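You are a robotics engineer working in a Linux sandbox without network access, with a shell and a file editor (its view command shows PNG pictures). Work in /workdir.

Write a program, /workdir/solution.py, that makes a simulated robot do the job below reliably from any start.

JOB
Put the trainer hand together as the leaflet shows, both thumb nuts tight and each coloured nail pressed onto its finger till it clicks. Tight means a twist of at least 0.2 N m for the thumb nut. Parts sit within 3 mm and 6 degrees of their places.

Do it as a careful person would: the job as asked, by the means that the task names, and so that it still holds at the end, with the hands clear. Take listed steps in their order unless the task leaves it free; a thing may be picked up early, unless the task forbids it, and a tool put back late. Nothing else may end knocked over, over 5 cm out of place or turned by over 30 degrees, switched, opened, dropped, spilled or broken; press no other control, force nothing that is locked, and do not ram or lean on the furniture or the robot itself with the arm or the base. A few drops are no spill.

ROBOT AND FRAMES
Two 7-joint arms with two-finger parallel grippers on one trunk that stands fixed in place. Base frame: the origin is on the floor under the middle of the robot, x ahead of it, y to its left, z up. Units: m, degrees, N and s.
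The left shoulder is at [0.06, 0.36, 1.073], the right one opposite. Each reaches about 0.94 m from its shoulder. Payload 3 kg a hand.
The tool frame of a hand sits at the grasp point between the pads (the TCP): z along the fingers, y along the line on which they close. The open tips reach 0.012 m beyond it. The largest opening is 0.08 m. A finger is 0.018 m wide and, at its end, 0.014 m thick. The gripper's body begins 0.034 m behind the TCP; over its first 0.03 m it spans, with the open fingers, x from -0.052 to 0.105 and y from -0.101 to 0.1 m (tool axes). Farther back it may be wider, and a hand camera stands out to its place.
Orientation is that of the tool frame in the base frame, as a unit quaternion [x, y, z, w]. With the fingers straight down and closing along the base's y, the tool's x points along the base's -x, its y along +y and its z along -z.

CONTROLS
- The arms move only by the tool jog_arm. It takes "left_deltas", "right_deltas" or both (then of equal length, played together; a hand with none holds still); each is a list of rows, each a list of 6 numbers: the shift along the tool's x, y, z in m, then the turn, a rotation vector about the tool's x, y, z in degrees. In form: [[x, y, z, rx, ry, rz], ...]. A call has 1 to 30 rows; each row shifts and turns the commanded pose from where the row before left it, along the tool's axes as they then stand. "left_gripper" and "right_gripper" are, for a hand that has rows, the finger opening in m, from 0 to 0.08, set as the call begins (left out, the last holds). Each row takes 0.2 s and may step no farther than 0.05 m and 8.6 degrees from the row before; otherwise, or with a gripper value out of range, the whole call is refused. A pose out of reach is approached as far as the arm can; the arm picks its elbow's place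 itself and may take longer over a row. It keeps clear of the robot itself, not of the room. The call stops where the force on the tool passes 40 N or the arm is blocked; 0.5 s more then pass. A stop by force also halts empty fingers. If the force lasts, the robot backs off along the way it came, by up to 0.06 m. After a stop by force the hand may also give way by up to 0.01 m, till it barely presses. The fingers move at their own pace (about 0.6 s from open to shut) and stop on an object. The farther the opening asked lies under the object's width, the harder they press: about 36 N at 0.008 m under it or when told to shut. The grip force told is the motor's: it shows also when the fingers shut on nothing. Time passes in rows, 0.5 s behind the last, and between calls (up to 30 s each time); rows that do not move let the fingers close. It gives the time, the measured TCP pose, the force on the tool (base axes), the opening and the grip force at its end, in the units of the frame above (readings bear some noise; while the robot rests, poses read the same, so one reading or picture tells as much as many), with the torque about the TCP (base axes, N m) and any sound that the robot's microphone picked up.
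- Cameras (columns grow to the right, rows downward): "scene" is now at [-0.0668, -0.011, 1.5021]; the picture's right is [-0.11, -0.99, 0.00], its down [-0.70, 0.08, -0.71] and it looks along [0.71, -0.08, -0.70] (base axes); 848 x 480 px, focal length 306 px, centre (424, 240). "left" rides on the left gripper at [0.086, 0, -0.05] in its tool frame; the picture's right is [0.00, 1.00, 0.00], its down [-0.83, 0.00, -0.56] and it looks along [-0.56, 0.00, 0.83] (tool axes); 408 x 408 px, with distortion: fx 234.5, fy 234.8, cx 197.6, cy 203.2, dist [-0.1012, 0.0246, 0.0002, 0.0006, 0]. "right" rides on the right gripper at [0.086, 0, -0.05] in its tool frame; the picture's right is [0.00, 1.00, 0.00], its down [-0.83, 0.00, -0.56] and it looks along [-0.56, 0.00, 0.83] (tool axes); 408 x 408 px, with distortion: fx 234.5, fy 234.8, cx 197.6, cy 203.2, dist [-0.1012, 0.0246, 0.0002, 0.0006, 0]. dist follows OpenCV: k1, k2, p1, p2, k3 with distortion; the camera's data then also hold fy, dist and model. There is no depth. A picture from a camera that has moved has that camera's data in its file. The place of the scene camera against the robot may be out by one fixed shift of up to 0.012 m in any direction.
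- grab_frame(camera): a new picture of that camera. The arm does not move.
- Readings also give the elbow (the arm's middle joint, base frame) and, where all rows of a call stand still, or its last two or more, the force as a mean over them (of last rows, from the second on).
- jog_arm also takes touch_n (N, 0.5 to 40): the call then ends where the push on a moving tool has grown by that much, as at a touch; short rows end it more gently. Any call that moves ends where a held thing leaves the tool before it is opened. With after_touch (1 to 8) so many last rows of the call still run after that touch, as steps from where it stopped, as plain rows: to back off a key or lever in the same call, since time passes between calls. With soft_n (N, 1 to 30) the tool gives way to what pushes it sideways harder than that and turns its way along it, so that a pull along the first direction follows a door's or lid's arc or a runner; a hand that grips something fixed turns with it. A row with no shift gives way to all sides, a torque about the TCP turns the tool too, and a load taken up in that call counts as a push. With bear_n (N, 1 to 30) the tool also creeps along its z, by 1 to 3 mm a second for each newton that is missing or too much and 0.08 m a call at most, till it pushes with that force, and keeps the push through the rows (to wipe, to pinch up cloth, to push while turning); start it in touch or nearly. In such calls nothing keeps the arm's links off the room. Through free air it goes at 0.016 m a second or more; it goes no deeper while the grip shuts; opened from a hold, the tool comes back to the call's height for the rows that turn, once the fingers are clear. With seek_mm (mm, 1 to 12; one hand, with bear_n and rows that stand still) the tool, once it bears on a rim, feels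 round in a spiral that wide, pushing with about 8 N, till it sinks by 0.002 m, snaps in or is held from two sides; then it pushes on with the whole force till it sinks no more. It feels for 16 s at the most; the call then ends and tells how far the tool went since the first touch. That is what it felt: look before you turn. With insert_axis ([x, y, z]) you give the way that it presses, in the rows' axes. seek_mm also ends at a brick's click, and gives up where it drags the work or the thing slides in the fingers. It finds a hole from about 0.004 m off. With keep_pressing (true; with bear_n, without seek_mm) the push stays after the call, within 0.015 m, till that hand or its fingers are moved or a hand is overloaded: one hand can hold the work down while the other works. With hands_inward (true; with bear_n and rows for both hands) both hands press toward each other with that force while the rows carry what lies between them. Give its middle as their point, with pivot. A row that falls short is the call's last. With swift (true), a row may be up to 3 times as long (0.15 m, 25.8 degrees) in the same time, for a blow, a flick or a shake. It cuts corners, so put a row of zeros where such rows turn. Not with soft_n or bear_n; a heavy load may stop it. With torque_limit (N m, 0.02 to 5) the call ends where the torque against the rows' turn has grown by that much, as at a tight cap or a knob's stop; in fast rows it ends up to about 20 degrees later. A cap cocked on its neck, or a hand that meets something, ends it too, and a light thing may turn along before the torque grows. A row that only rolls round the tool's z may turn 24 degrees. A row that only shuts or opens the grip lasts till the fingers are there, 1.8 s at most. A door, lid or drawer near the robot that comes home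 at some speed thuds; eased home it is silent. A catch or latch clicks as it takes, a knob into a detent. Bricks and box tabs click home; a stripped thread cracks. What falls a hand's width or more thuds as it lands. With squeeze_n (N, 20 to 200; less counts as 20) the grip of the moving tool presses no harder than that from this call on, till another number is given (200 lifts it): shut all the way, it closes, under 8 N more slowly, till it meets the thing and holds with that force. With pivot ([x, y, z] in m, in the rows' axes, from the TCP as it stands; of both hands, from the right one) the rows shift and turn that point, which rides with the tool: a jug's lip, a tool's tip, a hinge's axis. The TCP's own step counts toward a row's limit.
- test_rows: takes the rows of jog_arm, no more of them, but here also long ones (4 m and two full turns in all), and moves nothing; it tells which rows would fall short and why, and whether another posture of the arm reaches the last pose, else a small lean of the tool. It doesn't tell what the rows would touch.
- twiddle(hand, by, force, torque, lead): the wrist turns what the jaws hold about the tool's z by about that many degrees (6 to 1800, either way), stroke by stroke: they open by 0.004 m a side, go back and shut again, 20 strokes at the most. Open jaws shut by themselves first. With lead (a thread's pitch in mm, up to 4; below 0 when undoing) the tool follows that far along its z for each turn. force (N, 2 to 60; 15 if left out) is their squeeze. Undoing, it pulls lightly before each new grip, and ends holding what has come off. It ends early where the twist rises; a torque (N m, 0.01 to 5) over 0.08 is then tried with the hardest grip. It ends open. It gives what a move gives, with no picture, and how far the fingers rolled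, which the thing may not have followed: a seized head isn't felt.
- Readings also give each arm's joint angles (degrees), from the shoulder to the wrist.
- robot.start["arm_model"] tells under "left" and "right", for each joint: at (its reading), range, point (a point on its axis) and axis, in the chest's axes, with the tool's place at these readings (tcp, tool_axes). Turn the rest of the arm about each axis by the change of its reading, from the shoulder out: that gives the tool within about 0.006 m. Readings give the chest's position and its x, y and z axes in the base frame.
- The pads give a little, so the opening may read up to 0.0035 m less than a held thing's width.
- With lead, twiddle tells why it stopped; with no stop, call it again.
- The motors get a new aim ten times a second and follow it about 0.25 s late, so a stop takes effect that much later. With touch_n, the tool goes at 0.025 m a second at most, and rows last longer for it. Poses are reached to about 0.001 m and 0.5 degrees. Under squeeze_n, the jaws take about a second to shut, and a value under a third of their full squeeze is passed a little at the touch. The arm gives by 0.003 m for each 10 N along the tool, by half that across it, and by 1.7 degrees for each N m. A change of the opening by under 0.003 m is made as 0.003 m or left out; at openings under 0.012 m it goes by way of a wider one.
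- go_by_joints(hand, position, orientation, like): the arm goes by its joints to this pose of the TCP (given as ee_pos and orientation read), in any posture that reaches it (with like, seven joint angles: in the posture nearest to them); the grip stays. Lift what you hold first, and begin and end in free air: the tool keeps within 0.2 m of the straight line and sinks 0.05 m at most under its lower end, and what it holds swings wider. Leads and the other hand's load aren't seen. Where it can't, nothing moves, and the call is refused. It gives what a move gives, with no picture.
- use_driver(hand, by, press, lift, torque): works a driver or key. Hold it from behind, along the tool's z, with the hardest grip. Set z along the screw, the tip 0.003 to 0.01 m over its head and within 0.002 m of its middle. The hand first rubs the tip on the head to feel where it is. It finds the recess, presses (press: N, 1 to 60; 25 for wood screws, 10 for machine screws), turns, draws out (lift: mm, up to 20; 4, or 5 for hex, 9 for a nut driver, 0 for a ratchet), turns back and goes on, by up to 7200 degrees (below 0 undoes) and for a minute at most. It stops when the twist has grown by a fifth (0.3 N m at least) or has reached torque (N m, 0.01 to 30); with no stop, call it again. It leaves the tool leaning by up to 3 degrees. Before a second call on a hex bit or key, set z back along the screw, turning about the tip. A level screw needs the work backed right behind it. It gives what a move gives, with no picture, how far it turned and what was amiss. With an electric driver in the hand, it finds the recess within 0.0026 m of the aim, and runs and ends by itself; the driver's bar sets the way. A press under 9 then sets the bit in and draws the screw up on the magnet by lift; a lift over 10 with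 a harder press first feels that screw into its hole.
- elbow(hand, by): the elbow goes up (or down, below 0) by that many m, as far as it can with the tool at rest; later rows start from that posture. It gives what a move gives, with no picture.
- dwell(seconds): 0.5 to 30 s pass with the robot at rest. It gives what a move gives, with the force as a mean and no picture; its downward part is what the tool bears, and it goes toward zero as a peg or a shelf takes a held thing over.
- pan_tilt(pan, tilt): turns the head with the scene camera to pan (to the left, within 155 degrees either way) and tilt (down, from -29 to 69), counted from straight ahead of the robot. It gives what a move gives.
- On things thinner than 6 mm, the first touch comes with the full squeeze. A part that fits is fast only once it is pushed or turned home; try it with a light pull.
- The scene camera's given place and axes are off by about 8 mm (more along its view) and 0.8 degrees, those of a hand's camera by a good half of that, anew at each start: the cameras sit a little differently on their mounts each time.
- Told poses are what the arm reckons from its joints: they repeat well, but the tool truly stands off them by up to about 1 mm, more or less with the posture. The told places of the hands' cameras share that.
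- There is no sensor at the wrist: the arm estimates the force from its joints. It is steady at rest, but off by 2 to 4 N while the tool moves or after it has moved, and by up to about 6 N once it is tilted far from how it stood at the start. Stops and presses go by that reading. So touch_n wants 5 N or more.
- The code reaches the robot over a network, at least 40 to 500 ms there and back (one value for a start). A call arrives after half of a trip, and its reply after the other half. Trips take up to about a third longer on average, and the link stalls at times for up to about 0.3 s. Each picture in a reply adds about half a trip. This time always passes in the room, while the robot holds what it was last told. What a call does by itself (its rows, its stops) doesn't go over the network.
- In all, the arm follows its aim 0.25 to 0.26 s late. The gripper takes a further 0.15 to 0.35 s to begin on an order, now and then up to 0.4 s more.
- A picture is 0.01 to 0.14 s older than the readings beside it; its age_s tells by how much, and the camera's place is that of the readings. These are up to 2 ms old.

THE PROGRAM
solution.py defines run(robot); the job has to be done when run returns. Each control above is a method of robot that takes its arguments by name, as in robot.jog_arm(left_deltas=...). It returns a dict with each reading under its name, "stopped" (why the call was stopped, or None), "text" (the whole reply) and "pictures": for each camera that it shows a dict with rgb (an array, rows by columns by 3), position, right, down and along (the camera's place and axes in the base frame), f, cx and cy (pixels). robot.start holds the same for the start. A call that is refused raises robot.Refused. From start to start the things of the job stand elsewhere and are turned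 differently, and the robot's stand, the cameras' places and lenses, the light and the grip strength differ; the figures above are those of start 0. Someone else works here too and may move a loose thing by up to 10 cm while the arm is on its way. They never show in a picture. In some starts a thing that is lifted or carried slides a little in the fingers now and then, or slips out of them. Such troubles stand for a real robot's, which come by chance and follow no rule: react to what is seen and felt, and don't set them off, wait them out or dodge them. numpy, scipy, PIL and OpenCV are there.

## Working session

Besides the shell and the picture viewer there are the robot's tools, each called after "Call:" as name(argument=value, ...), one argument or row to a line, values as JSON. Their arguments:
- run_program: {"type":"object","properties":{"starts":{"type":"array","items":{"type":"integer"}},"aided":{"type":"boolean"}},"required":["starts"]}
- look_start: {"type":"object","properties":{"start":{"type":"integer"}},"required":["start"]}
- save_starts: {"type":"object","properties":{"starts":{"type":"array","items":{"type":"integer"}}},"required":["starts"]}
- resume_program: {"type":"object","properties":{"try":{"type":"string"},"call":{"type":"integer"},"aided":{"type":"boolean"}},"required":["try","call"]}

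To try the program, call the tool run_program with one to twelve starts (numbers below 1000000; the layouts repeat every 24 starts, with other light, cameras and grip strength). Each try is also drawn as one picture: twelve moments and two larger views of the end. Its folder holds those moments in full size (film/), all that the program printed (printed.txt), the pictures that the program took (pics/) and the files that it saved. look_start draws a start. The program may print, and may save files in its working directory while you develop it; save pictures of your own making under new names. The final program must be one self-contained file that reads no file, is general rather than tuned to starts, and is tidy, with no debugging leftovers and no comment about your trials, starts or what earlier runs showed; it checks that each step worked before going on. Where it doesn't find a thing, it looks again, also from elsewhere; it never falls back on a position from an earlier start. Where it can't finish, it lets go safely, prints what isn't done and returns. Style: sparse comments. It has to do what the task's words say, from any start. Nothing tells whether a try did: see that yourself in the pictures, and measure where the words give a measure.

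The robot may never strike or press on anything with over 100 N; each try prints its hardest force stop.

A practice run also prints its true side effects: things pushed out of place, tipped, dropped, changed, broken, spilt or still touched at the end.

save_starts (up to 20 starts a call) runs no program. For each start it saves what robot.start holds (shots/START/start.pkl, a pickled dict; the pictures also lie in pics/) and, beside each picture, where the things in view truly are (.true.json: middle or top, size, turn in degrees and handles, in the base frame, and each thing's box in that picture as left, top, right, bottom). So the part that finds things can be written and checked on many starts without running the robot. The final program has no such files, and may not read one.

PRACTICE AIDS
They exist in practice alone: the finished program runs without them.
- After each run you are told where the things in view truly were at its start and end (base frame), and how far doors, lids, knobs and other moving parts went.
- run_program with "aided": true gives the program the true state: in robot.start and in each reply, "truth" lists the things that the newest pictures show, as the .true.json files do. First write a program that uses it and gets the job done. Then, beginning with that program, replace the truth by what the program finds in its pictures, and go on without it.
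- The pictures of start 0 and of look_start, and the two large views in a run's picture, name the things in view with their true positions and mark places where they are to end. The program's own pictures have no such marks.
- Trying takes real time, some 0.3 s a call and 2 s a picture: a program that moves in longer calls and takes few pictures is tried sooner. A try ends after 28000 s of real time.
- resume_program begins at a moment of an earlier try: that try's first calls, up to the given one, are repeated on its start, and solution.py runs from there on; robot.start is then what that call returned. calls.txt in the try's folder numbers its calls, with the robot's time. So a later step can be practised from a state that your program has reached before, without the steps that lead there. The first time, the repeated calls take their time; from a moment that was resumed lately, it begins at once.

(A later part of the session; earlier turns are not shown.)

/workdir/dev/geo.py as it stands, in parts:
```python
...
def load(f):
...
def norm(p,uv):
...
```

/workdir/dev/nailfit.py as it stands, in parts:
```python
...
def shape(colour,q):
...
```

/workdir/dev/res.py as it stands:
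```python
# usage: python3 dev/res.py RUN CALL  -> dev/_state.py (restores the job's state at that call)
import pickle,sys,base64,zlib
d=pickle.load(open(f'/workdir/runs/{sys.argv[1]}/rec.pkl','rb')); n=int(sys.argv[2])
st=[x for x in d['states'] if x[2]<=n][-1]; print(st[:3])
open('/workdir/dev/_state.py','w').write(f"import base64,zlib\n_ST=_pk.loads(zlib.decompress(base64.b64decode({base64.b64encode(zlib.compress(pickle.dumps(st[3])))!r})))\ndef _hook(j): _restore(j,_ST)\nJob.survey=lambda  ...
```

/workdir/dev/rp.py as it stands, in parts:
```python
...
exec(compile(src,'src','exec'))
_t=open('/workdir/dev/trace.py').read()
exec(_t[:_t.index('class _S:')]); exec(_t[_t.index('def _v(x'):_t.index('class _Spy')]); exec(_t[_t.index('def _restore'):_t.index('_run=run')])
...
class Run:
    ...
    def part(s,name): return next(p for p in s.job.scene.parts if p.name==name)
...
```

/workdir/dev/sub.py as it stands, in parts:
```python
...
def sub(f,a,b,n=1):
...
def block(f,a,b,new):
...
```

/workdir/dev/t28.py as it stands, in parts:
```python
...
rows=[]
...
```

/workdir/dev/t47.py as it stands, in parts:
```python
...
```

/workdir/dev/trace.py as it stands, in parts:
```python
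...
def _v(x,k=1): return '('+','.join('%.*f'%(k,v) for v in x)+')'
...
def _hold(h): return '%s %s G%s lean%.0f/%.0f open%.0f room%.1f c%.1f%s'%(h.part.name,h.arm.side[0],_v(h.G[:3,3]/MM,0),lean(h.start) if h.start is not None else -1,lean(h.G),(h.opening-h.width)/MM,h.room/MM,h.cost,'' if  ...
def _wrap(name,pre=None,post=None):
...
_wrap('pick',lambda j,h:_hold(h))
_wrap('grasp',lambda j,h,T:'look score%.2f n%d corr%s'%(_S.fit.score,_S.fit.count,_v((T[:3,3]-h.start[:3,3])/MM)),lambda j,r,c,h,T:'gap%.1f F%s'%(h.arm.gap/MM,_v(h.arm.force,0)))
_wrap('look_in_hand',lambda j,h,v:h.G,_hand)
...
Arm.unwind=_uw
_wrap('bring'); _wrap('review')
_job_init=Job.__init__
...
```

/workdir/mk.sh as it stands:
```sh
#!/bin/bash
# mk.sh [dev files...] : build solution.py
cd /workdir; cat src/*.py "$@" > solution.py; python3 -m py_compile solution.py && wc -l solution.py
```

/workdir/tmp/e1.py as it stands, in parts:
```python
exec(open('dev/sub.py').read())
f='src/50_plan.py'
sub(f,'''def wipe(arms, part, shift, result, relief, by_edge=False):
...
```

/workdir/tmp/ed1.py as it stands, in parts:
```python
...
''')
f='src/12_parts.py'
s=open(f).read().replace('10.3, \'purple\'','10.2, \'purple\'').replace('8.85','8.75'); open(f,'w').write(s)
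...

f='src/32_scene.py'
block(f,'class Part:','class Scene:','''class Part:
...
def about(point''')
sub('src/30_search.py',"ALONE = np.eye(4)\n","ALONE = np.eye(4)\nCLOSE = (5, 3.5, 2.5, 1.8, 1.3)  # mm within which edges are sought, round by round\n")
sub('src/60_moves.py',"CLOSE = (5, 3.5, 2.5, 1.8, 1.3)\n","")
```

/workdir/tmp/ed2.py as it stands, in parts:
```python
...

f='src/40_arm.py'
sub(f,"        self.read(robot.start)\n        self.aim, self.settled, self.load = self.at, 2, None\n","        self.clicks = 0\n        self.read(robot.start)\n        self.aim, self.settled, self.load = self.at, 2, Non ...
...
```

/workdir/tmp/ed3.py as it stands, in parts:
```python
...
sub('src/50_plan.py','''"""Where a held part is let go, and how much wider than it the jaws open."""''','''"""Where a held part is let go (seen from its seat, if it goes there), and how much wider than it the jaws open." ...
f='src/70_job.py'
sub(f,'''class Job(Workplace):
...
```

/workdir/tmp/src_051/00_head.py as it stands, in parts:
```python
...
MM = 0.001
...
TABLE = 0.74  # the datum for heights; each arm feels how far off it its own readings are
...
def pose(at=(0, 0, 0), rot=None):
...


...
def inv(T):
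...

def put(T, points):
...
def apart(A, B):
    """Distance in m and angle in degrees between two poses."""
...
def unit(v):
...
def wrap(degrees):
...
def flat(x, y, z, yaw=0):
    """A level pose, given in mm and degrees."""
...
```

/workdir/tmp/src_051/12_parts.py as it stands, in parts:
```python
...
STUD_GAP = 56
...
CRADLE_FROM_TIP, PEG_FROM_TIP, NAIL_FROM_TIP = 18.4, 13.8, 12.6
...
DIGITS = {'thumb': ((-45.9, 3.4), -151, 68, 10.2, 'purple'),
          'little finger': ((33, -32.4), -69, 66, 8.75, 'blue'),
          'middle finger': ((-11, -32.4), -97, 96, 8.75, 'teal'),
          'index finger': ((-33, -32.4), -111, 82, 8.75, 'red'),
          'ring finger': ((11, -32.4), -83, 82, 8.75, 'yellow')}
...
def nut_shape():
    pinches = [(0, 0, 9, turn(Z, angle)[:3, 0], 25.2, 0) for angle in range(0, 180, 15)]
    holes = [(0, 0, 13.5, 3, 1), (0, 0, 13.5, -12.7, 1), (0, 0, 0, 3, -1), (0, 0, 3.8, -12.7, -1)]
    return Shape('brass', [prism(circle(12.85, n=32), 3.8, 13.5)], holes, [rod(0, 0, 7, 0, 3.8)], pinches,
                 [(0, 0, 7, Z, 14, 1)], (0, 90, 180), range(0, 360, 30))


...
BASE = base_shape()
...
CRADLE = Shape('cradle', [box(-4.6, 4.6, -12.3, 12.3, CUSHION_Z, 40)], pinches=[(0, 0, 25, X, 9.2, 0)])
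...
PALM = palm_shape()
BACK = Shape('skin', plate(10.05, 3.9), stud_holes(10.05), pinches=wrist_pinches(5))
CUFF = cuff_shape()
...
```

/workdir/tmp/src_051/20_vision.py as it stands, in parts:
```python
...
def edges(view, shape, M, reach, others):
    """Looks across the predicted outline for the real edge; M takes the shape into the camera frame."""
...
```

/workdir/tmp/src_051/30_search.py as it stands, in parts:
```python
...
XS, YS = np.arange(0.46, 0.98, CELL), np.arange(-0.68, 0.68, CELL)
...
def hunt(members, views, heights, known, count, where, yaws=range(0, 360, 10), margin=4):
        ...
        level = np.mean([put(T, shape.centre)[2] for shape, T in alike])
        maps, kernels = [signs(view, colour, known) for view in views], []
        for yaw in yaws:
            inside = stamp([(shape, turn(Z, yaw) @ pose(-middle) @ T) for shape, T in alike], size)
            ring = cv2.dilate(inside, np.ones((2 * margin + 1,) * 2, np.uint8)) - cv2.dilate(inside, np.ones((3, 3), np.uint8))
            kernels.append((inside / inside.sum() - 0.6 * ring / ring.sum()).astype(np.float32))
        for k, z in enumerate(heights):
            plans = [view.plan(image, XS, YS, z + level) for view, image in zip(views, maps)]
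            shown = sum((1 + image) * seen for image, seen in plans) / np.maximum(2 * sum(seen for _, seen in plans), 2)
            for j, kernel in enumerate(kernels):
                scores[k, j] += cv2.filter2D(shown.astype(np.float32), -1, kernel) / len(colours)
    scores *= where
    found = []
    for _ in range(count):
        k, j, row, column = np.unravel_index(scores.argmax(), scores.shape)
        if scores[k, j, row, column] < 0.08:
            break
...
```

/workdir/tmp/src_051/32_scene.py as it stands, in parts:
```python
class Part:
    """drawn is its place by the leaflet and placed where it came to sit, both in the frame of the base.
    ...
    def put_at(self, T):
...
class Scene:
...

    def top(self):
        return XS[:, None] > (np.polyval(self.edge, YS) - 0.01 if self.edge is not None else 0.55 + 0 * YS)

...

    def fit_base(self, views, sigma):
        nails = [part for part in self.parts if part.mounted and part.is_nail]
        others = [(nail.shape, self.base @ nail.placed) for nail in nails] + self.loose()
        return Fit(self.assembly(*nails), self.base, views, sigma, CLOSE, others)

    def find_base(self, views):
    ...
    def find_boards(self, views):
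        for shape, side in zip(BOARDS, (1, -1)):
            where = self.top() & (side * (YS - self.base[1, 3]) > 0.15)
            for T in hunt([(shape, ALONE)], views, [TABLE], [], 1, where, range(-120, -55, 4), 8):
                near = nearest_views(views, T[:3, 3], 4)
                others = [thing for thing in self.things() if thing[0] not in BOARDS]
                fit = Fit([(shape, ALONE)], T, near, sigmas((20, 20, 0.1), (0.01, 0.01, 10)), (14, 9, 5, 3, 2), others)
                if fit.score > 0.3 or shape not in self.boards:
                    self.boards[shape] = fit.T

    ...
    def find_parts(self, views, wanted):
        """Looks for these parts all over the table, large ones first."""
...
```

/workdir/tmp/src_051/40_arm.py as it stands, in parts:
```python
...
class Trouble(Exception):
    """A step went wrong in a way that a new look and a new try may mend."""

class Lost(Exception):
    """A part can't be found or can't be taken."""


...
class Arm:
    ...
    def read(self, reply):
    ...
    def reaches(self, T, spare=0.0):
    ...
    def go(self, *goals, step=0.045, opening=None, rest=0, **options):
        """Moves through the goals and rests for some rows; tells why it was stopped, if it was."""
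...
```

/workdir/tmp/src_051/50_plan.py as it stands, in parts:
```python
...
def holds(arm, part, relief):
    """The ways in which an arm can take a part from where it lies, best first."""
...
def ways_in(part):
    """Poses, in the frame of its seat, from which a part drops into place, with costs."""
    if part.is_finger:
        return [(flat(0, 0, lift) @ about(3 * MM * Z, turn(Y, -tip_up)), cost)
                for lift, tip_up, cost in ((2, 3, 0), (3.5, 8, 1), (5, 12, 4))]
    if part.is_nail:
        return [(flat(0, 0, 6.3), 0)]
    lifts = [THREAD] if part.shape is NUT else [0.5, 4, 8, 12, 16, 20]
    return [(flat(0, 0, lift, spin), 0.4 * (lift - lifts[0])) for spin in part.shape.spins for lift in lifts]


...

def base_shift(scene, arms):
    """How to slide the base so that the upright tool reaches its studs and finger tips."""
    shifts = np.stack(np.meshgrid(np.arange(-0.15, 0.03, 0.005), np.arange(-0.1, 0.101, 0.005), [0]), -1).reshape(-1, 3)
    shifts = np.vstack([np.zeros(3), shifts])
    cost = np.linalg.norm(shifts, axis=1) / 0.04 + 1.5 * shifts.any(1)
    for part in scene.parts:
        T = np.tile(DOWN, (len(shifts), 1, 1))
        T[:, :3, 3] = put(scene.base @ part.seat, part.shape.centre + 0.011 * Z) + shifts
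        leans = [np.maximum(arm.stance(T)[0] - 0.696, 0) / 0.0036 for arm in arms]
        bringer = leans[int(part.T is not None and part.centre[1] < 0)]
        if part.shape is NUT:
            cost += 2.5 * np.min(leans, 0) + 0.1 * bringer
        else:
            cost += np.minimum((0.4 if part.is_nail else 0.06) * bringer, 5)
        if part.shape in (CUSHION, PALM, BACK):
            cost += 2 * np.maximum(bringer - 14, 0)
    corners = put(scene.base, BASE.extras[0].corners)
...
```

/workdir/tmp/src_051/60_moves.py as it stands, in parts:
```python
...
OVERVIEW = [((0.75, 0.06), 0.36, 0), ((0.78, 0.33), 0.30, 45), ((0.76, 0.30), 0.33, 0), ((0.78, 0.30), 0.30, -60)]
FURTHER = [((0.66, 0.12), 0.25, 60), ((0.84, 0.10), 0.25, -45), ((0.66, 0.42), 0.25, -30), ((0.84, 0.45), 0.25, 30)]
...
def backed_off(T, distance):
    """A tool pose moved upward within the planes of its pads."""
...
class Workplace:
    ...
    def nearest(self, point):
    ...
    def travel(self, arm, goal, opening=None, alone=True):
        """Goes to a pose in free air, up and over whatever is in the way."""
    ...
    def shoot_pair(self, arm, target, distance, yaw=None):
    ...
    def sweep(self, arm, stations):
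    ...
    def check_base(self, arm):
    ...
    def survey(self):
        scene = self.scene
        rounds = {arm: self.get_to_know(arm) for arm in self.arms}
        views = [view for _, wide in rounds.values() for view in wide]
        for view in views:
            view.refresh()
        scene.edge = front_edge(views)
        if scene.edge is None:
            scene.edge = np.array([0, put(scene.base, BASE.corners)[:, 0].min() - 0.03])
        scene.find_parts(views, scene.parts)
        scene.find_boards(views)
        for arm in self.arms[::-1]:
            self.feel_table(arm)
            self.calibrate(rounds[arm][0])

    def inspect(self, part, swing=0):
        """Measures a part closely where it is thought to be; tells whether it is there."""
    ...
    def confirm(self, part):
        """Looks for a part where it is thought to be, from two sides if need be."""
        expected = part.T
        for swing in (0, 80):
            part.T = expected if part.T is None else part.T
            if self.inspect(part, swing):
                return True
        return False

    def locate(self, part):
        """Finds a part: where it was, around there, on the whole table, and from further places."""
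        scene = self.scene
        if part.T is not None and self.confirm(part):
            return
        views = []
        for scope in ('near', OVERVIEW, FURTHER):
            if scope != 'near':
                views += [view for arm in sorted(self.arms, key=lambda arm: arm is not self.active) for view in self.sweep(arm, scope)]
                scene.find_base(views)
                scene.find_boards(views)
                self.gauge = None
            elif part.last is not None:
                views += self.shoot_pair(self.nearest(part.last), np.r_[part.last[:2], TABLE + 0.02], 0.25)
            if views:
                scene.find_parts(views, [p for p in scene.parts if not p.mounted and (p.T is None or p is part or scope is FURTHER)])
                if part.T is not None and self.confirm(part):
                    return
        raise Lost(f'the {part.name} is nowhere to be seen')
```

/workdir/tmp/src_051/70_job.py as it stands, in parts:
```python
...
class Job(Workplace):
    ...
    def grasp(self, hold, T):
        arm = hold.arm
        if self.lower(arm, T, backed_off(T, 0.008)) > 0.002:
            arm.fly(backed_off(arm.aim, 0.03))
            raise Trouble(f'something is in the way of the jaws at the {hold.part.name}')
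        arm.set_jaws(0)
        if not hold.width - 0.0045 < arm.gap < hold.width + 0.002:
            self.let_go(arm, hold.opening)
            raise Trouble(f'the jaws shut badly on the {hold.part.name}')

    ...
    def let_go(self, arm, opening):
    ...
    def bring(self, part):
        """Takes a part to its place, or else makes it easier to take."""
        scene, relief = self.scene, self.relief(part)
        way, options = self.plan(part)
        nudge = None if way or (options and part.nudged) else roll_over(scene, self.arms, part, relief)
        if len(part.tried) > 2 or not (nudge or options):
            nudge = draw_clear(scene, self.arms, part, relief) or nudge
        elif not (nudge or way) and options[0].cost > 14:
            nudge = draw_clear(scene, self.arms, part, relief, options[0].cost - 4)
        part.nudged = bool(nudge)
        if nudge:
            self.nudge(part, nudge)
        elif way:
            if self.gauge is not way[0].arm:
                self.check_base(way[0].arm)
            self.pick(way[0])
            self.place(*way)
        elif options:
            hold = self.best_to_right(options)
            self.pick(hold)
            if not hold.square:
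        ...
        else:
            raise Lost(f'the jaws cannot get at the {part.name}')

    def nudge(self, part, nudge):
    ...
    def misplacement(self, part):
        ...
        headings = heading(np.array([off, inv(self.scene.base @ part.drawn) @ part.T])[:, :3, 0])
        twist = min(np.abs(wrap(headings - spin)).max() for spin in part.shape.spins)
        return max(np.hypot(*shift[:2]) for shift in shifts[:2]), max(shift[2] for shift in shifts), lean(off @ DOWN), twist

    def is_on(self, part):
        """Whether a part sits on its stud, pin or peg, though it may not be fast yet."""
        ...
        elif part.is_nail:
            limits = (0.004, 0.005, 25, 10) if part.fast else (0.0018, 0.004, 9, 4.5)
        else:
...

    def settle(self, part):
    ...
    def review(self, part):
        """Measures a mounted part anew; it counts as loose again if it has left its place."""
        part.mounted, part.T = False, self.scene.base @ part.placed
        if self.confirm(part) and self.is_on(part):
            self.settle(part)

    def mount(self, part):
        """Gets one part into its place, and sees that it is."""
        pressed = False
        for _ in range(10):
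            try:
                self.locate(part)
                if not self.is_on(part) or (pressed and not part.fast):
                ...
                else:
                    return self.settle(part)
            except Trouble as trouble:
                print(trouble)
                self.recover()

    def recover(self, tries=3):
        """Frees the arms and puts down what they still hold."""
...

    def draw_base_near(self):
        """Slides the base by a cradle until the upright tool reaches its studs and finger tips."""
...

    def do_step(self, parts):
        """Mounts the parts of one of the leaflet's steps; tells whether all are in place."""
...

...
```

```bash
cd /workdir; ls runs | cut -d_ -f1 | uniq | tail -12 | tr '\n' ' '; python3 dev/t28.py 043; cat src/00_head.py | sed -n 1,86p
```

```text
040 041 042 043 044 045 046 047 048 049 050 051 all              n1222 miss 23 gone 1 jump 0  yaw mean 2.14  >4: 12.6%
height 3.5       n 401 miss  7 gone 0 jump 0  yaw mean 2.05  >4: 10.9%
height 4.5       n 432 miss 10 gone 1 jump 0  yaw mean 2.26  >4: 11.9%
height 6.0       n 389 miss  6 gone 0 jump 0  yaw mean 2.11  >4: 15.1%
gx 2.0           n 613 miss 10 gone 0 jump 0  yaw mean 2.09  >4: 11.6%
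gx 4.5           n 609 miss 13 gone 1 jump 0  yaw mean 2.20  >4: 13.6%
gz 10.3          n 606 miss 16 gone 0 jump 0  yaw mean 2.27  >4: 13.2%
gz 12.0          n 616 miss  7 gone 1 jump 0  yaw mean 2.02  >4: 12.0%
play 3.5         n 599 miss 10 gone 1 jump 0  yaw mean 2.16  >4: 12.2%
play 6.0         n 623 miss 13 gone 0 jump 0  yaw mean 2.12  >4: 13.0%
along -9.0..-0.8 n 100 miss  0 gone 1 jump 0  yaw mean 1.93  >4: 12.1%
along -0.8..-0.4 n 171 miss  2 gone 0 jump 0  yaw mean 2.04  >4: 8.9%
along -0.4..0.0  n 234 miss  3 gone 0 jump 0  yaw mean 1.66  >4: 7.8%
along 0.0..0.4   n 217 miss  3 gone 0 jump 0  yaw mean 2.21  >4: 13.6%
along 0.4..0.8   n 210 miss  4 gone 0 jump 0  yaw mean 2.33  >4: 13.6%
along 0.8..1.2   n 200 miss  6 gone 0 jump 0  yaw mean 2.28  >4: 14.4%
along 1.2..9.0   n  90 miss  5 gone 0 jump 0  yaw mean 2.96  >4: 24.7%
|across| 0.0..0.3 n 442 miss  6 gone 0 jump 0  yaw mean 1.41  >4: 6.2%
|across| 0.3..0.6 n 371 miss  9 gone 1 jump 0  yaw mean 2.01  >4: 11.4%
|across| 0.6..0.9 n 279 miss  5 gone 0 jump 0  yaw mean 3.10  >4: 22.6%
|across| 0.9..9.0 n 130 miss  3 gone 0 jump 0  yaw mean 2.96  >4: 16.5%
z 0.0..3.3       n  91 miss  2 gone 0 jump 0  yaw mean 2.04  >4: 12.4%
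z 3.3..3.8       n 246 miss  5 gone 0 jump 0  yaw mean 1.89  >4: 9.1%
z 3.8..4.4       n 226 miss  3 gone 1 jump 0  yaw mean 2.27  >4: 11.7%
z 4.4..5.0       n 249 miss  7 gone 0 jump 0  yaw mean 2.33  >4: 12.0%
z 5.0..6.0       n 211 miss  3 gone 0 jump 0  yaw mean 2.30  >4: 18.3%
z 6.0..9.0       n 199 miss  3 gone 0 jump 0  yaw mean 1.95  >4: 12.8%
r 0.0..0.4       n 208 miss  0 gone 0 jump 0  yaw mean 1.22  >4: 5.3%
r 0.4..0.7       n 244 miss  4 gone 0 jump 0  yaw mean 1.70  >4: 7.9%
r 0.7..1.0       n 349 miss  7 gone 0 jump 0  yaw mean 2.25  >4: 12.9%
r 1.0..1.3       n 300 miss  8 gone 1 jump 0  yaw mean 2.73  >4: 17.2%
r 1.3..9.0       n 121 miss  4 gone 0 jump 0  yaw mean 2.93  >4: 23.1%
start9 blue GONE mode 4.5,4.5,12.0,3.5 off -1.13 0.48 4.00 957 p 25.5 -23.2 -30.4 tilt 179 dyaw 121 pull 0.0 eye 0.4
"""Assembles the trainer hand: cushion, palm, fingers, back, cuff, thumb nuts, nails."""
import copy
import functools
import itertools
from dataclasses import dataclass

import cv2
import numpy as np
from scipy import ndimage
from scipy.optimize import linear_sum_assignment
from scipy.spatial import ConvexHull
from scipy.spatial.transform import Rotation

MM = 0.001
X, Y, Z = np.eye(3)
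TABLE = 0.74  # the datum for heights; each arm feels how far off it its own readings are


# ---------------------------------------------------------------- poses

def pose(at=(0, 0, 0), rot=None):
    T = np.eye(4)
    T[:3, 3] = at
    if rot is not None:
        T[:3, :3] = rot
    return T


def turn(axis, degrees):
    return pose(rot=Rotation.from_rotvec(np.radians(degrees) * np.asarray(axis, float)).as_matrix())


def inv(T):
    return pose(-T[:3, :3].T @ T[:3, 3], T[:3, :3].T)


def put(T, points):
    return np.asarray(points) @ T[:3, :3].T + T[:3, 3]


def exp(d):
    return pose(d[:3], Rotation.from_rotvec(d[3:]).as_matrix())


def log(T):
    return np.r_[T[:3, 3], Rotation.from_matrix(T[:3, :3]).as_rotvec()]


def apart(A, B):
    """Distance in m and angle in degrees between two poses."""
    d = log(inv(A) @ B)
    return np.linalg.norm(d[:3]), np.degrees(np.linalg.norm(d[3:]))


def unit(v):
    return v / max(np.linalg.norm(v), 1e-12)


def heading(v):
    return np.degrees(np.arctan2(v[..., 1], v[..., 0]))


def wrap(degrees):
    return (degrees + 180) % 360 - 180


def raised(T, dz):
    return pose((0, 0, dz)) @ T


def flat(x, y, z, yaw=0):
    """A level pose, given in mm and degrees."""
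    return pose(np.array([x, y, z]) * MM) @ turn(Z, yaw)


def levelled(T, z):
    return pose((*T[:2, 3], z)) @ turn(Z, heading(T[:3, 0]))


def about(point, T):
    return pose(point) @ T @ pose(-np.asarray(point))


def sigmas(mm, degrees):
    return np.r_[np.ones(3) * np.asarray(mm) * MM, np.radians(np.ones(3) * np.asarray(degrees))]
```

```bash
cd /workdir; cat > dev/t50.py <<'E'
# nail yaw before and after the press
import glob,sys,re,numpy as np
rows=[]
for d in sorted(sum([glob.glob(f'/workdir/runs/{a}_start*') for a in sys.argv[1:]],[])):
    L=open(d+'/trace.txt').read().split('\n')
    for i,l in enumerate(L):
        if 'press_home True' in l:
            a=[x for x in L[:i] if 'inspect' in x][-1]; b=next(x for x in L[i:] if 'inspect' in x)
            name=re.search(r'inspect (\w+ nail)',a)[1]; c=[x for x in L if 'inspect '+name in x][-1]
            f=lambda s:(re.search(r'seat\(.*?,.*?,.*?,(.*?)\) rel\(.*?\)\(.*?,.*?,(.*?)\) TRUE\(.*?\) y(-?\d+)',s))
            if f(a) and f(b) and f(c): rows.append([float(v) for s in (a,b,c) for v in f(s).groups()])
            if rows and max(abs(rows[-1][5]),rows[-1][0])>=3.5: print(d[-12:],name,rows[-1],'40N' if 'limit at 40' in L[i-1] else '')
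A=np.array(rows); print(len(A),'meas err',(A[:,1]-A[:,2]).std(),'press adds',np.unique(A[:,5]-A[:,2],return_counts=True),'later',np.unique(A[:,8]-A[:,5],return_counts=True))
for t in (2.5,3,3.5,4): print(t,(A[:,0]>t).mean(),(abs(A[:,1])>t).mean())
E
python3 dev/t50.py 039 049 051; grep -c "limit at 40" runs/0{49,51}*/trace.txt | grep -v ":0"
```

```text
/039_start11 yellow nail [4.5, -3.3, -4.0, 4.6, -3.1, -3.0, 4.4, -3.0, -3.0] 
/039_start21 teal nail [2.9, 2.8, 3.0, 4.0, 4.0, 4.0, 4.0, 4.0, 4.0] 
/039_start22 teal nail [3.7, -3.5, -3.0, 3.5, -3.4, -3.0, 3.2, -2.9, -3.0] 
049_start103 teal nail [3.8, -2.4, -2.0, 3.6, -2.1, -2.0, 3.3, -1.6, -2.0] 
049_start105 purple nail [3.8, -3.4, -3.0, 3.9, -2.7, -2.0, 3.7, -2.5, -2.0] 
049_start105 blue nail [3.8, -3.4, -3.0, 3.9, -2.7, -2.0, 3.7, -2.5, -2.0] 
051_start108 teal nail [3.5, -3.5, -3.0, 5.4, -5.4, -5.0, 5.2, -5.2, -5.0] 
051_start108 yellow nail [3.6, 3.3, 4.0, 2.8, 2.7, 3.0, 3.0, 2.7, 3.0] 
051_start110 purple nail [3.8, -3.5, -4.0, 3.3, -3.0, -4.0, 3.8, -3.4, -4.0] 
051_start110 blue nail [3.8, -3.5, -4.0, 3.3, -3.0, -4.0, 3.8, -3.4, -4.0] 
051_start114 yellow nail [3.9, 3.8, 3.0, 3.3, 2.5, 3.0, 3.2, 2.3, 3.0] 
051_start115 red nail [2.7, -2.7, -2.0, 4.3, -4.3, -4.0, 4.3, -4.3, -4.0] 
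051_start117 purple nail [3.5, -3.1, -3.0, 3.5, -2.9, -3.0, 3.5, -3.0, -3.0] 
051_start117 blue nail [3.5, -3.1, -3.0, 3.5, -2.9, -3.0, 3.5, -3.0, -3.0] 
133 meas err 0.6283546411786376 press adds (array([-2., -1.,  0.,  1.,  2.]), array([ 6, 12, 62, 43, 10])) later (array([-1.,  0.,  1.]), array([  7, 123,   3]))
2.5 0.20300751879699247 0.15037593984962405
3 0.12781954887218044 0.09022556390977443
3.5 0.05263157894736842 0.007518796992481203
4 0.007518796992481203 0.0
runs/051_start118/trace.txt:1
```

```bash
cd /workdir; cat dev/sub.py; grep -c "grasp !! Trouble something" runs/0{39,43,49,51}*/trace.txt | grep -v ":0"; grep -h "!!" runs/0{39,43,49,51}*/trace.txt | grep -E "^ *[0-9]+ +[0-9]+  (bring|tighten|inspect|press)" | sed -E 's/^ *[0-9]+ +[0-9]+ +//' | sort | uniq -c | sort -rn | head -20; grep -h "touch_n': 25" runs/0{39,49,51}*/trace.txt | cut -c1-150; grep -h "survey edge" runs/0{49,51}*/trace.txt | sed 's/.*shift//' | tr '\n' ' '
```

```text
import os; os.chdir('/workdir')
def sub(f,a,b,n=1):
    s=open(f).read(); assert s.count(a)>=1,(f,a); assert n==0 or s.count(a)==1,('many',f,a); open(f,'w').write(s.replace(a,b))
def block(f,a,b,new):
    s=open(f).read(); i=s.index(a); j=s.index(b,i+1) if b else len(s); open(f,'w').write(s[:i]+new+s[j:])
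runs/051_start119/trace.txt:23
     24 bring !! Trouble the part slipped out of the grip
     23 bring !! Trouble something is in the way of the jaws at the cushion
      4 bring !! Lost the jaws cannot get at the blue nail
      3 bring !! Lost the jaws cannot get at the ring finger
      3 bring !! Lost the jaws cannot get at the red nail
      3 bring !! Lost the jaws cannot get at the rear nut
      2 bring !! Trouble the front nut has moved
      1 inspect !! Trouble the right arm did not get there: it fell short
      1 inspect !! Trouble the left arm did not get there: it fell short
      1 bring !! Trouble the ring finger has moved
      1 bring !! Trouble the rear nut is caught
      1 bring !! Trouble the left arm did not get there: it fell short
      1 bring !! Trouble the jaws shut badly on the thumb
      1 bring !! Trouble the cushion has moved
      1 bring !! Trouble the cuff has moved
  51   108  ~ jog_arm {'touch_n': 25} row 8 (right hand): touch  F (-8,2,3) z29.7 gap9.9 []
  50   106  ~ jog_arm {'touch_n': 25} row 4 (left hand): touch  F (-3,4,0) z29.8 gap9.8 []
  51   108  ~ jog_arm {'touch_n': 25} row 9 (right hand): touch  F (-6,0,2) z29.2 gap9.9 []
  51   112  ~ jog_arm {'touch_n': 25} row 7 (right hand): touch  F (-6,-3,0) z28.2 gap9.9 []
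  67   133  ~ jog_arm {'touch_n': 25} row 7 (right hand): touch  F (-7,-2,-0) z28.6 gap9.9 []
  51   119  ~ jog_arm {'touch_n': 25} row 9 (right hand): touch  F (-14,-2,2) z31.4 gap10.0 []
  51   123  ~ jog_arm {'touch_n': 25} row 13 (right hand): touch  F (-7,2,-0) z29.0 gap9.9 []
 (-95,50,0)  (-35,40,0)  (-85,-15,0)  (-55,10,0)  (-70,-20,0)  (-75,-80,0)  (-105,45,0)  (-65,-25,0)  (-50,20,0)  (-40,10,0)  (-95,50,0)  (-110,15,0)  (-70,-10,0)  (-65,-5,0)  (-70,45,0)  (-110,0,0)  (-70,15,0)  (-85,-70,0)  (-90,45,0)  (-60,-25,0)  (-80,30,0)  (-70,0,0)  (-85,-5,0)  (-100,10,0) 
```

```bash
cd /workdir; python3 - <<'E'
import pickle,glob,numpy as np
for d in sorted(glob.glob('runs/051*')+glob.glob('runs/049*')):
    rec=pickle.load(open(d+'/rec.pkl','rb'))['rec']
    for i,(n,k,r) in enumerate(rec):
        if k.get('touch_n')==25:
            h='left' if 'left_deltas' in k else 'right'
            b=lambda r:[(np.array(t['centre'])*1000,t['yaw']) for t in r['truth'] if t['name']=='trainer hand base'][0]
            p=rec[i-1][2]
            print(d[-8:],i+1,len(k[h+'_deltas']),(r['stopped'] or '')[11:18],r[h+'_force'],r[h+'_ft_torque'],np.round((np.array(r[h+'_ee_pos'])-p[h+'_ee_pos'])*1000),np.round(b(r)[0]-b(p)[0]),b(r)[1]-b(p)[1])
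E
```

```text
start100 51 14  [5.7, -1.3, -0.3] [-0.01, 0.23, 0.24] [-95.  48.  -4.] [-95.  46.   0.] 0.0
start101 51 7  [2.5, -3.0, -0.3] [-0.23, -0.11, -0.25] [-34.  36.  -3.] [-35.  31.   0.] -1.0
start101 68 2  [2.5, -8.2, -0.2] [0.12, 0.18, 0.37] [-1.  6.  0.] [-2.  5.  0.] 0.0
start102 50 11  [9.1, 4.3, 0.1] [-0.03, 0.32, 0.28] [-82. -13.  -1.] [-81. -11.   0.] 1.0
start102 67 2  [-0.3, 4.4, -1.3] [0.48, -0.32, 0.25] [-2. -6.  0.] [-2. -6.  0.] -1.0
start103 51 7  [6.2, -1.4, 0.5] [-0.03, -0.45, 0.07] [-53.   8.  -1.] [-53.   8.   0.] 0.0
start104 50 10  [6.9, 4.7, -0.9] [-0.07, 0.14, 0.21] [-68. -17.  -1.] [-69. -14.   0.] 0.0
start105 50 14  [3.5, 3.8, 1.2] [0.18, 0.07, -0.18] [-74. -76.  -3.] [-75. -72.   0.] 0.0
start106 50 15 row 4 ( [-2.9, 4.1, 0.0] [-0.18, 0.11, 0.14] [-19.   8.  -2.] [-18.   8.   0.] 1.0
start106 66 12  [6.3, -1.2, -3.5] [0.18, 0.12, 0.25] [-84.  40.  -2.] [-84.  39.   0.] 0.0
start107 50 9  [3.2, 3.1, -2.6] [0.06, -0.43, -0.14] [-62. -22.  -2.] [-62. -19.   0.] 0.0
_start96 51 7  [5.9, -4.1, 0.1] [0.32, 0.28, -0.2] [-49.  19.  -3.] [-49.  17.   0.] 0.0
_start97 51 6  [2.5, -2.3, -0.5] [0.14, -0.16, 0.31] [-39.   8.  -3.] [-39.   6.   0.] -1.0
_start98 50 14  [4.3, -3.7, -0.2] [0.4, -0.32, -0.08] [-94.  49.  -2.] [-95.  49.   0.] 1.0
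_start99 51 14  [4.8, -2.5, -0.4] [0.5, -0.08, 0.12] [-109.   13.   -2.] [-109.   12.    0.] 0.0
start108 51 9  [6.7, -1.2, 0.5] [0.58, -0.19, 0.02] [-68. -11.  -1.] [-68. -10.   0.] 0.0
start109 51 9  [7.8, -0.1, -0.9] [0.08, 0.17, 0.1] [-64.  -6.  -2.] [-64.  -5.   0.] 0.0
start110 51 11 row 9 ( [-6.5, 0.2, 1.5] [0.51, -0.23, -0.14] [-47.  29.  -3.] [-48.  28.   0.] 0.0
start110 67 4  [6.5, -5.9, -0.9] [0.32, 0.38, 0.03] [-17.  11.  -1.] [-18.  10.   0.] -1.0
start111 51 14 row 7 ( [-6.1, -3.1, 0.0] [0.38, -0.25, -0.11] [-42.  -1.  -1.] [-42.  -1.   0.] -1.0
start111 67 9 row 7 ( [-6.7, -2.4, -0.2] [0.09, -0.13, -0.27] [-37.  -0.  -1.] [-37.  -1.   0.] -1.0
start111 83 4  [6.6, -0.9, -0.1] [0.24, -0.2, 0.15] [-23.  -5.  -1.] [-23.  -5.   0.] 0.0
start112 51 9  [5.2, -1.7, 0.1] [0.0, -0.05, 0.12] [-67.  12.  -2.] [-67.  12.   0.] 0.0
start113 50 14  [2.5, 4.7, 0.8] [0.28, -0.2, 0.45] [-85. -68.  -2.] [-86. -62.   0.] 1.0
start114 51 13  [5.2, -2.6, 0.4] [0.62, -0.03, -0.24] [-89.  45.  -2.] [-89.  43.   0.] 0.0
start115 51 9  [7.7, 6.4, -0.1] [0.06, 0.2, 0.23] [-56. -22.  -0.] [-56. -22.   0.] 0.0
start116 52 11  [4.3, -2.4, 1.0] [-0.12, -0.06, -0.18] [-78.  27.  -3.] [-78.  25.   0.] 0.0
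start117 51 9 row 9 ( [-14.4, -1.8, 1.9] [-0.27, -0.43, -0.15] [-57.  -3.  -1.] [-58.  -2.   0.] 0.0
start117 67 2  [6.4, -1.8, -2.2] [0.1, 0.01, 0.26] [-12.  -2.  -0.] [-12.  -1.   0.] 1.0
start118 51 11  [7.3, -0.6, 1.2] [0.29, 0.13, 0.21] [-82.  -6.  -0.] [-82.  -5.   0.] 0.0
start119 51 13 row 13  [-6.9, 1.9, -0.2] [-0.33, -0.36, -0.38] [-98.   7.  -3.] [-93.  11.   0.] 1.0
```

```bash
cd /workdir; python3 - <<'E'
exec(open('dev/sub.py').read())
# search
block('src/32_scene.py',"    def top(self):","    def fit_base",'''    def between_sides(self, y):
        span = np.vstack([put(T, shape.corners) for shape, T in [(BASE, self.base), *self.boards.items()]])[:, 1]
        return (y > span.min() - 0.125) & (y < span.max() + 0.125)

    def top(self):
        """How likely each cell is to lie on the table."""
        behind_edge = XS[:, None] > (np.polyval(self.edge, YS) - 0.01 if self.edge is not None else 0.55 + 0 * YS)
        return behind_edge * (np.where(self.between_sides(YS), 1, 0.5) if len(self.boards) == 2 else 1)

    def on_table(self, points):
        """Which points lie safely within the table's edges."""
        return (points[..., 0] > np.polyval(self.edge, points[..., 1]) + 0.012) & self.between_sides(points[..., 1])

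''')
sub('src/32_scene.py',"where = self.top() & (side","where = self.top() * (side")
sub('src/30_search.py',"np.maximum(2 * sum(seen for _, seen in plans), 2)","np.maximum(2 * sum(seen for _, seen in plans), 2 + (len(views) > 2))")
sub('src/60_moves.py',"""        scene.find_parts(views, scene.parts)
""","""        scene.find_boards(views)
        scene.find_parts(views, scene.parts)
""")
block('src/60_moves.py',"    def locate(self, part):",None,'''    def look_over(self, stations, views=()):
        """Views of the whole table, by which the base and the boards are found anew."""
        arms = sorted(self.arms, key=lambda arm: arm is not self.active)
        views = [*views, *(view for arm in arms for view in self.sweep(arm, stations))]
        self.scene.find_base(views)
        self.scene.find_boards(views)
        self.gauge = None
        return views

    def locate(self, part):
        """Finds a part: where it was, around there, on the whole table, and from further places."""
        scene = self.scene
        if part.T is not None and self.confirm(part):
            return
        views = []
        for scope in ('near', OVERVIEW, FURTHER):
            if scope != 'near':
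                views = self.look_over(scope, views)
            elif part.last is not None:
                views = self.shoot_pair(self.nearest(part.last), np.r_[part.last[:2], TABLE + 0.02], 0.25)
            if views:
                scene.find_parts(views, [p for p in scene.parts if not p.mounted and (p.T is None or p is part or scope is FURTHER)])
                if part.T is not None and self.confirm(part):
                    return
        raise Lost(f'the {part.name} is nowhere to be seen')
''')
sub('src/40_arm.py','''class Lost(Exception):''','''class Blocked(Trouble):
    """The jaws met something that wasn't known to be there."""


class Lost(Exception):''')
J='src/70_job.py'
sub(J,"raise Trouble(f'something is in the way of the jaws at the {hold.part.name}')","raise Blocked(f'something is in the way of the jaws at the {hold.part.name}')")
sub(J,"""                    return self.settle(part)
            except Trouble as trouble:
                print(trouble)
                self.recover()
""","""                    return self.settle(part)
            except Trouble as trouble:
                print(trouble)
                self.recover()
                blocked = isinstance(trouble, Blocked)
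""")
sub(J,"""        pressed = False
        for _ in range(10):
            try:
""","""        pressed = blocked = False
        for _ in range(10):
            try:
                if blocked:
                    blocked = False
                    self.scene.find_parts(self.look_over(OVERVIEW + FURTHER), [p for p in self.scene.parts if not p.mounted])
""")
sub(J,"""        part.mounted, part.T = False, self.scene.base @ part.placed
        if self.confirm(part) and self.is_on(part):
            self.settle(part)
""","""        for swing in (0, 80):
            part.mounted, part.T = False, self.scene.base @ part.placed
            if self.inspect(part, swing) and self.is_on(part):
                return self.settle(part)
""")
sub('src/50_plan.py',"flat(0, 0, 6.3)","flat(0, 0, 7)")
sub(J,"twist = min(np.abs(wrap(headings - spin)).max() for","twist = min((np.abs(wrap(headings - spin)) - (0, 1)).max() for")
sub(J,"(0.0018, 0.004, 9, 4.5)","(0.0018, 0.004, 9, 3.2)")
sub(J,"""        else:
            raise Lost(f'the jaws cannot get at the {part.name}')""","""        elif not self.slide_base(base_shift(scene, self.arms, part.centre)):
            raise Lost(f'the jaws cannot get at the {part.name}')""")
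block(J,"    def draw_base_near(self):","    def do_step",'''    def slide_base(self, shift):
        """Slides the base by a cradle or by what sits on its studs; tells whether that was of any use."""
        scene, relief, options = self.scene, self.relief(), []
        handles = [Part('base', CRADLE, flat(*pin, 0, angle) @ flat(length - CRADLE_FROM_TIP, 0, 0))
                   for pin, angle, length, _, _ in DIGITS.values()]
        handles += [part for part in scene.parts if part.mounted and part.shape in (PALM, BACK, CUFF)]
        for handle in (part.put_at(scene.base @ part.placed) for part in handles):
            lever = abs(np.cross(handle.centre - put(scene.base, BASE.extras[0].centre), unit(shift))[2])
            options += [(hold.cost + lever / 0.008, hold) for arm in self.arms for hold in holds(arm, handle, relief)
                        if hold.square and arm.reaches(pose(shift) @ hold.start)]
        if np.linalg.norm(shift) < 0.008 or not options:
            return False
        hold = min(options, key=lambda pair: pair[0])[1]
        arm, known = hold.arm, scene.base
        self.check_base(arm)
        if apart(known, scene.base)[0] < 0.005:
            T = scene.base @ inv(known) @ hold.start
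            self.travel(arm, backed_off(T, 0.028), hold.opening)
            self.grasp(hold, T)
            arm.go(pose(shift) @ T, step=0.008, touch_n=25)
            scene.base = pose((arm.at[:3, 3] - T[:3, 3]) * (1, 1, 0)) @ scene.base
            self.let_go(arm, hold.opening)
            self.check_base(arm)
        return True

    def draw_base_near(self):
        for _ in range(4):
            try:
                if not self.slide_base(base_shift(self.scene, self.arms)):
                    return
            except Trouble as trouble:
                print(trouble)
                self.recover()
                self.gauge = None

''')
sub('src/50_plan.py','''def base_shift(scene, arms):
    """How to slide the base so that the upright tool reaches its studs and finger tips."""''','''def base_shift(scene, arms, hidden=None):
    """How to slide the base so that the upright tool reaches its studs and finger tips, and a point hidden behind them."""''')
sub('src/50_plan.py','''+ 1.5 * shifts.any(1)
''','''+ 1.5 * shifts.any(1)
    stud = put(scene.base, STUD_GAP * MM * Y)
    if hidden is not None and hidden[0] > stud[0] + 0.025:
        cost += np.maximum(0.085 - np.abs(stud[1] + shifts[:, 1] - hidden[1]), 0) / 0.003
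''')
sub('dev/trace.py',"_wrap('bring'); _wrap('review')","_wrap('bring'); _wrap('review'); _wrap('slide_base',lambda j,s:_v(s/MM,0),lambda j,r,c,s:str(r)); _wrap('look_over',lambda j,*a:'')")
sub('dev/trace.py',"_wrap('grasp',lambda j,h,T:'look score","_wrap('grasp',lambda j,h,T:(_hold(h)+' ' if h.part.mounted or h.part.name=='base' else '')+'look score")
sub('src/12_parts.py',"""                 [(0, 0, 7, Z, 14, 1)], (0, 90, 180), range(0, 360, 30))""","""                 rough, (0, 90, 180), range(0, 360, 30))""")
sub('src/12_parts.py',"""    holes = [(0, 0, 13.5, 3, 1),""","""    rough = [(0, 0, 7, Z, 14, 1)] + [(0, 0, 7, closing, 25.2, 4) for _, _, _, closing, _, _ in pinches]
    holes = [(0, 0, 13.5, 3, 1),""")
E
python3 dev/t46.py 051_start119 palm back; python3 dev/t47.py 051_start111 'rear nut'; cat dev/only.py; cat tmp/cfg.py
```

```text
palm (824,354,769) -96 3 score0.63 area7299 merit2.14 n458 err(1.2,101.2,-7.1) yaw-0.1 tilt 8/0
palm (828,254,769) -84 3 score0.81 area7394 merit2.51 n485 err(0.4,-0.1,-0.3) yaw0.0 tilt 0/0
palm (806,338,769) 156 3 score0.21 area5732 merit1.55 n490 err(-19.6,81.8,0.6) yaw-111.9 tilt 11/0
back (828,356,763) -96 3 score0.90 area7301 merit2.59 n431 err(-0.7,-0.1,0.7) yaw-0.1 tilt 0/0
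back (808,340,763) 156 3 score0.27 area5352 merit1.58 n389 err(-19.0,-18.3,-2.8) yaw-115.6 tilt 7/0
back (822,354,763) 48 3 score0.15 area5047 merit1.37 n412 err(-8.6,-3.3,0.7) yaw131.3 tilt 2/0
palm (828,255,765) -90 3 score0.81 area7395 merit2.51 n485 err(0.4,-0.1,-0.3) yaw0.0 tilt 0/0
palm (828,356,760) -90 3 score0.66 area7107 merit2.26 n435 err(-0.1,90.1,-11.4) yaw179.4 tilt 179/0
back (828,255,765) -90 3 score0.66 area7192 merit2.14 n441 err(-1.9,-100.7,7.5) yaw-0.3 tilt 8/0
back (828,356,760) -90 3 score0.90 area7295 merit2.59 n431 err(-0.7,-0.0,0.6) yaw-0.1 tilt 0/0
[]
left 1541 min lean 25.663531808273984 jaw ok 25 body [-35.28035989 -34.97322866 -31.31571294 -30.86503651 -30.41436008] [-26.65947771 -26.65947771 -21.31788463 -20.8672082  -20.41653177]
right 1072 min lean 28.974409417127664 jaw ok 2 body [-72.08865837 -48.34578681] [-71.80575502 -40.12584076]
_asm=Job.assemble
def _short(j):
    j.scene.steps=j.scene.steps[:2]; _asm(j)
Job.assemble=_short
def _asm(j): j.do_step([p for p in j.scene.steps[-1] if not p.mounted])
Job.assemble=_asm
```

```bash
cd /workdir; python3 dev/res.py 051_start111 437 && cat > tmp/cfg.py <<'E'
def _asm(j): j.do_step(j.scene.steps[-2])
Job.assemble=_asm
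E
./mk.sh dev/trace.py dev/_state.py tmp/cfg.py
```

```text
('inspect', 'rear nut', 437)
2247 solution.py
```

Call:
resume_program(
  try="051_start111",
  call=437,
  aided=true,
)

```text
start 111: the program ran to its end; ended at 1196 s after 139 calls; force stops 0; side effects: none; picture: runs/052_start111/film.png
truly, at the start (base frame, m): trainer hand base middle [0.782, -0.001, 0.777], turned -90.0 degrees; hand cushion middle [0.8, 0.172, 0.76], turned -91.0 degrees; trainer palm middle [0.801, 0.261, 0.766], turned -91.0 degrees; trainer hand back middle [0.803, 0.362, 0.76], turned -91.0 degrees; wrist cuff middle [0.667, 0.413, 0.755], turned -154.0 degrees; trainer thumb middle [0.725, -0.348, 0.762], turned -86.0 degrees; trainer medium finger middle [0.695, -0.181, 0.762], turned 57.0 degrees; trainer long finger middle [0.72, -0.249, 0.763], turned -86.0 degrees; trainer medium finger middle [0.729, -0.398, 0.763], turned -86.0 degrees; trainer short finger middle [0.722, -0.298, 0.762], turned -86.0 degrees; thumb nut middle [0.665, 0.165, 0.755], turned -21.0 degrees; thumb nut middle [0.683, 0.329, 0.755], turned -49.0 degrees; purple trainer nail middle [0.614, -0.306, 0.763], turned -86.0 degrees; red trainer nail middle [0.62, -0.405, 0.763], turned -86.0 degrees; teal trainer nail middle [0.607, -0.206, 0.763], turned -86.0 degrees; yellow trainer nail middle [0.611, -0.256, 0.763], turned -86.0 degrees
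truly, at the end (base frame, m): trainer hand base middle [0.677, -0.041, 0.777], turned -98.0 degrees; hand cushion middle [0.725, -0.06, 0.759], turned -97.0 degrees; trainer palm middle [0.724, -0.056, 0.775], turned -98.0 degrees; trainer hand back middle [0.725, -0.055, 0.791], turned -99.0 degrees; wrist cuff middle [0.763, -0.065, 0.791], turned 84.0 degrees; trainer thumb middle [0.706, 0.015, 0.781], turned -159.0 degrees; trainer medium finger middle [0.648, -0.003, 0.781], turned -119.0 degrees; trainer long finger middle [0.634, -0.031, 0.781], turned -106.0 degrees; trainer medium finger middle [0.637, -0.063, 0.781], turned -92.0 degrees; trainer short finger middle [0.642, -0.092, 0.781], turned -78.0 degrees; thumb nut middle [0.762, -0.066, 0.808], turned 140.0 degrees; thumb nut middle [0.707, -0.058, 0.803], turned -89.0 degrees; purple trainer nail middle [0.614, -0.306, 0.763], turned -86.0 degrees; red trainer nail middle [0.62, -0.405, 0.763], turned -86.0 degrees; teal trainer nail middle [0.607, -0.206, 0.763], turned -86.0 degrees; yellow trainer nail middle [0.611, -0.256, 0.763], turned -86.0 degrees
truly, parts that move: pink mailer front wall turns from 90 (shut) to 0 (open) degrees: 0 at the start, 0 to 0 on the way, 0 at the end; pink mailer right front ear turns from 90 (shut) to 0 (open) degrees: -0 at the start, -0 to -0 on the way, -0 at the end; pink mailer left front ear turns from 90 (shut) to 0 (open) degrees: -0 at the start, -0 to -0 on the way, -0 at the end
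the part slipped out of the grip
the rear nut has moved
Not done: purple nail, blue nail, teal nail, red nail, yellow nail
sim 1196 s, cpu 25 s, calls 136
```

```bash
cd /workdir; cut -c1-200 $(ls -d runs/* | tail -1)/trace.txt | head -70
```

```text
   0     0 mount rear nut
   5   829  inspect rear nut True score0.77 n204 area435  at(838,6,745) gap0.30
   5   829   slide_base (0,-45,0)
  11   840    track_base True score0.67 n2240 
  12   843    grasp cuff r G(0,-1,17) lean8/8 open12 room13.8 c0.9 look score0.67 n2240 corr(-0.1,-0.0,0.0)
  15   847    grasp gap60.1 F(1,-1,0)
  23   856    track_base False score0.11 n2204 
  29   865    track_base True score0.58 n2299 
  29   865   slide_base True
  34   871  inspect rear nut True score0.83 n192 area474  at(838,7,745) gap0.35
  34   871   nudge rear nut l shift(1,50,0) lean32 c11.1
  38   893    ~ jog_arm {'touch_n': 5} row 7 (left hand): touch  F (-1,-0,1) z32.6 gap0.0 []
  46   906  inspect rear nut True score0.81 n210 area465  at(842,53,745) gap0.32
  46   906   pick rear nut l G(-4,-2,-2) lean25/158 open12 room0.4 c6.5
  48   908    grasp look score0.69 n107 corr(-0.2,-0.1,0.0)
  51   913    grasp gap24.9 F(0,-0,-0)
  52   914   hand_over 
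  55   920    look_in_hand score0.65/0.73/0.71 n45 moved(-0.0,0.0,-0.6)(-0.5,1.3,0.0) err(0.2,-0.8,0.3) yaw0.0 tilt 90/90
  55   920   hand_over rear nut l G(-4,-2,-2) lean25/159 open12 room0.4 c6.5
  55   920   put_down rear nut l G(-4,-2,-2) lean25/159 open12 room0.4 c6.5
  57   929    ~ jog_arm {'touch_n': 7} row 5 (left hand): touch  F (1,-1,2) z21.6 gap24.9 []
  60   932   put_down at(770,100,750)
  64   936  inspect rear nut True score0.80 n215 area479 err(62.4,159.1,-56.5) yaw0.0 tilt 180/0 at(769,101,745) gap0.33
  64   936   pick rear nut l G(-0,-0,-1) lean0/180 open12 room1.9 c1.4
  66   939    grasp look score0.86 n107 corr(0.1,0.4,0.0)
  69   943    grasp gap23.5 F(1,-0,0)
  70   945   hand_over 
  71   946    ~ jog_arm {} row 5 (left hand): the held thing left the tool HEARD thud F (1,-0,-2) z168.8 gap0.0 []
  71   946   hand_over !! Trouble the part slipped out of the grip
  71   946  bring !! Trouble the part slipped out of the grip
  71   946  recover 
  80   955  inspect rear nut True score0.62 n169 area367 err(-0.3,-0.7,-0.7) yaw0.0 tilt 95/90 at(788,108,751) gap0.06
  80   955   nudge rear nut l shift(-15,-9,0) lean0 c0.1
  82   961    ~ jog_arm {'touch_n': 5} row 8 (left hand): touch  F (0,-1,-0) z36.2 gap0.0 []
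  88   967  inspect rear nut True score0.90 n218 area521 err(-0.6,-0.2,0.5) yaw0.0 tilt 1/0 at(774,100,749) gap0.52
  92   971   track_base True score0.58 n2197 err(-0.1,-0.2,0.0) yaw0.3 tilt 0/0
  92   971   pick rear nut l G(2,-1,17) lean15/15 open12 room2.8 c1.1
  94   974   pick !! Trouble the rear nut has moved
  94   974  bring !! Trouble the rear nut has moved
  94   974  recover 
  99   979  inspect rear nut True score0.90 n220 area504 err(-1.3,-0.4,0.9) yaw0.0 tilt 1/0 at(774,100,750) gap0.55
  99   979   pick rear nut l G(2,-0,17) lean15/15 open12 room3.2 c1.1
 101   982    grasp look score0.83 n108 corr(0.6,1.1,0.0)
 104   986    grasp gap23.5 F(1,-1,1)
 105   988   place lift6.5 lean15 play6 c5.9
 108   991     look_in_hand score0.62/0.70/0.70 n43 moved(0.1,-0.0,-0.4)(0.0,0.6,0.0) err(-1.6,0.4,0.2) yaw0.0 tilt 1/1
 111   996     ~ jog_arm {'touch_n': 7} row 5 (left hand): touch  F (0,1,-1) z84.1 gap23.5 []
 112   996    thread True off(-0.1,-0.2,1.2) F(1,1,-3) | hover base 0.46 n529 miss(0.1,1.8)
 118  1002   track_base True score0.51 n802 err(-1.0,-0.6,0.0) yaw0.6 tilt 0/0
 118  1002  inspect rear nut True score0.63 n217 area258 err(0.1,-1.5,0.2) yaw0.0 tilt 1/0 seat(2.1,7.3,1.3,6.3)
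 123  1011   track_base True score0.59 n2247 err(0.9,1.5,0.0) yaw-0.6 tilt 0/0
 126  1080   ~ twiddle {'by': 1800.0} None  F (1,-2,-1) z81.4 gap39.6 [1050.0]
 127  1141   ~ twiddle {'by': 1800.0} None  F (1,-0,-0) z78.5 gap37.6 [900.0]
 128  1185   ~ twiddle {'by': 1332.0034332275554} the twist at the wrist rose to the torque asked for  F (1,0,-2) z78.2 gap37.4 [242.0]
 130  1187  tighten True
 134  1190   track_base True score0.50 n1065 err(-0.6,1.7,0.0) yaw0.2 tilt 0/0
 134  1190  inspect rear nut True score0.61 n219 area242 err(0.2,1.5,0.1) yaw0.0 tilt 2/0 seat(1.8,1.2,2.1,1.4)
```

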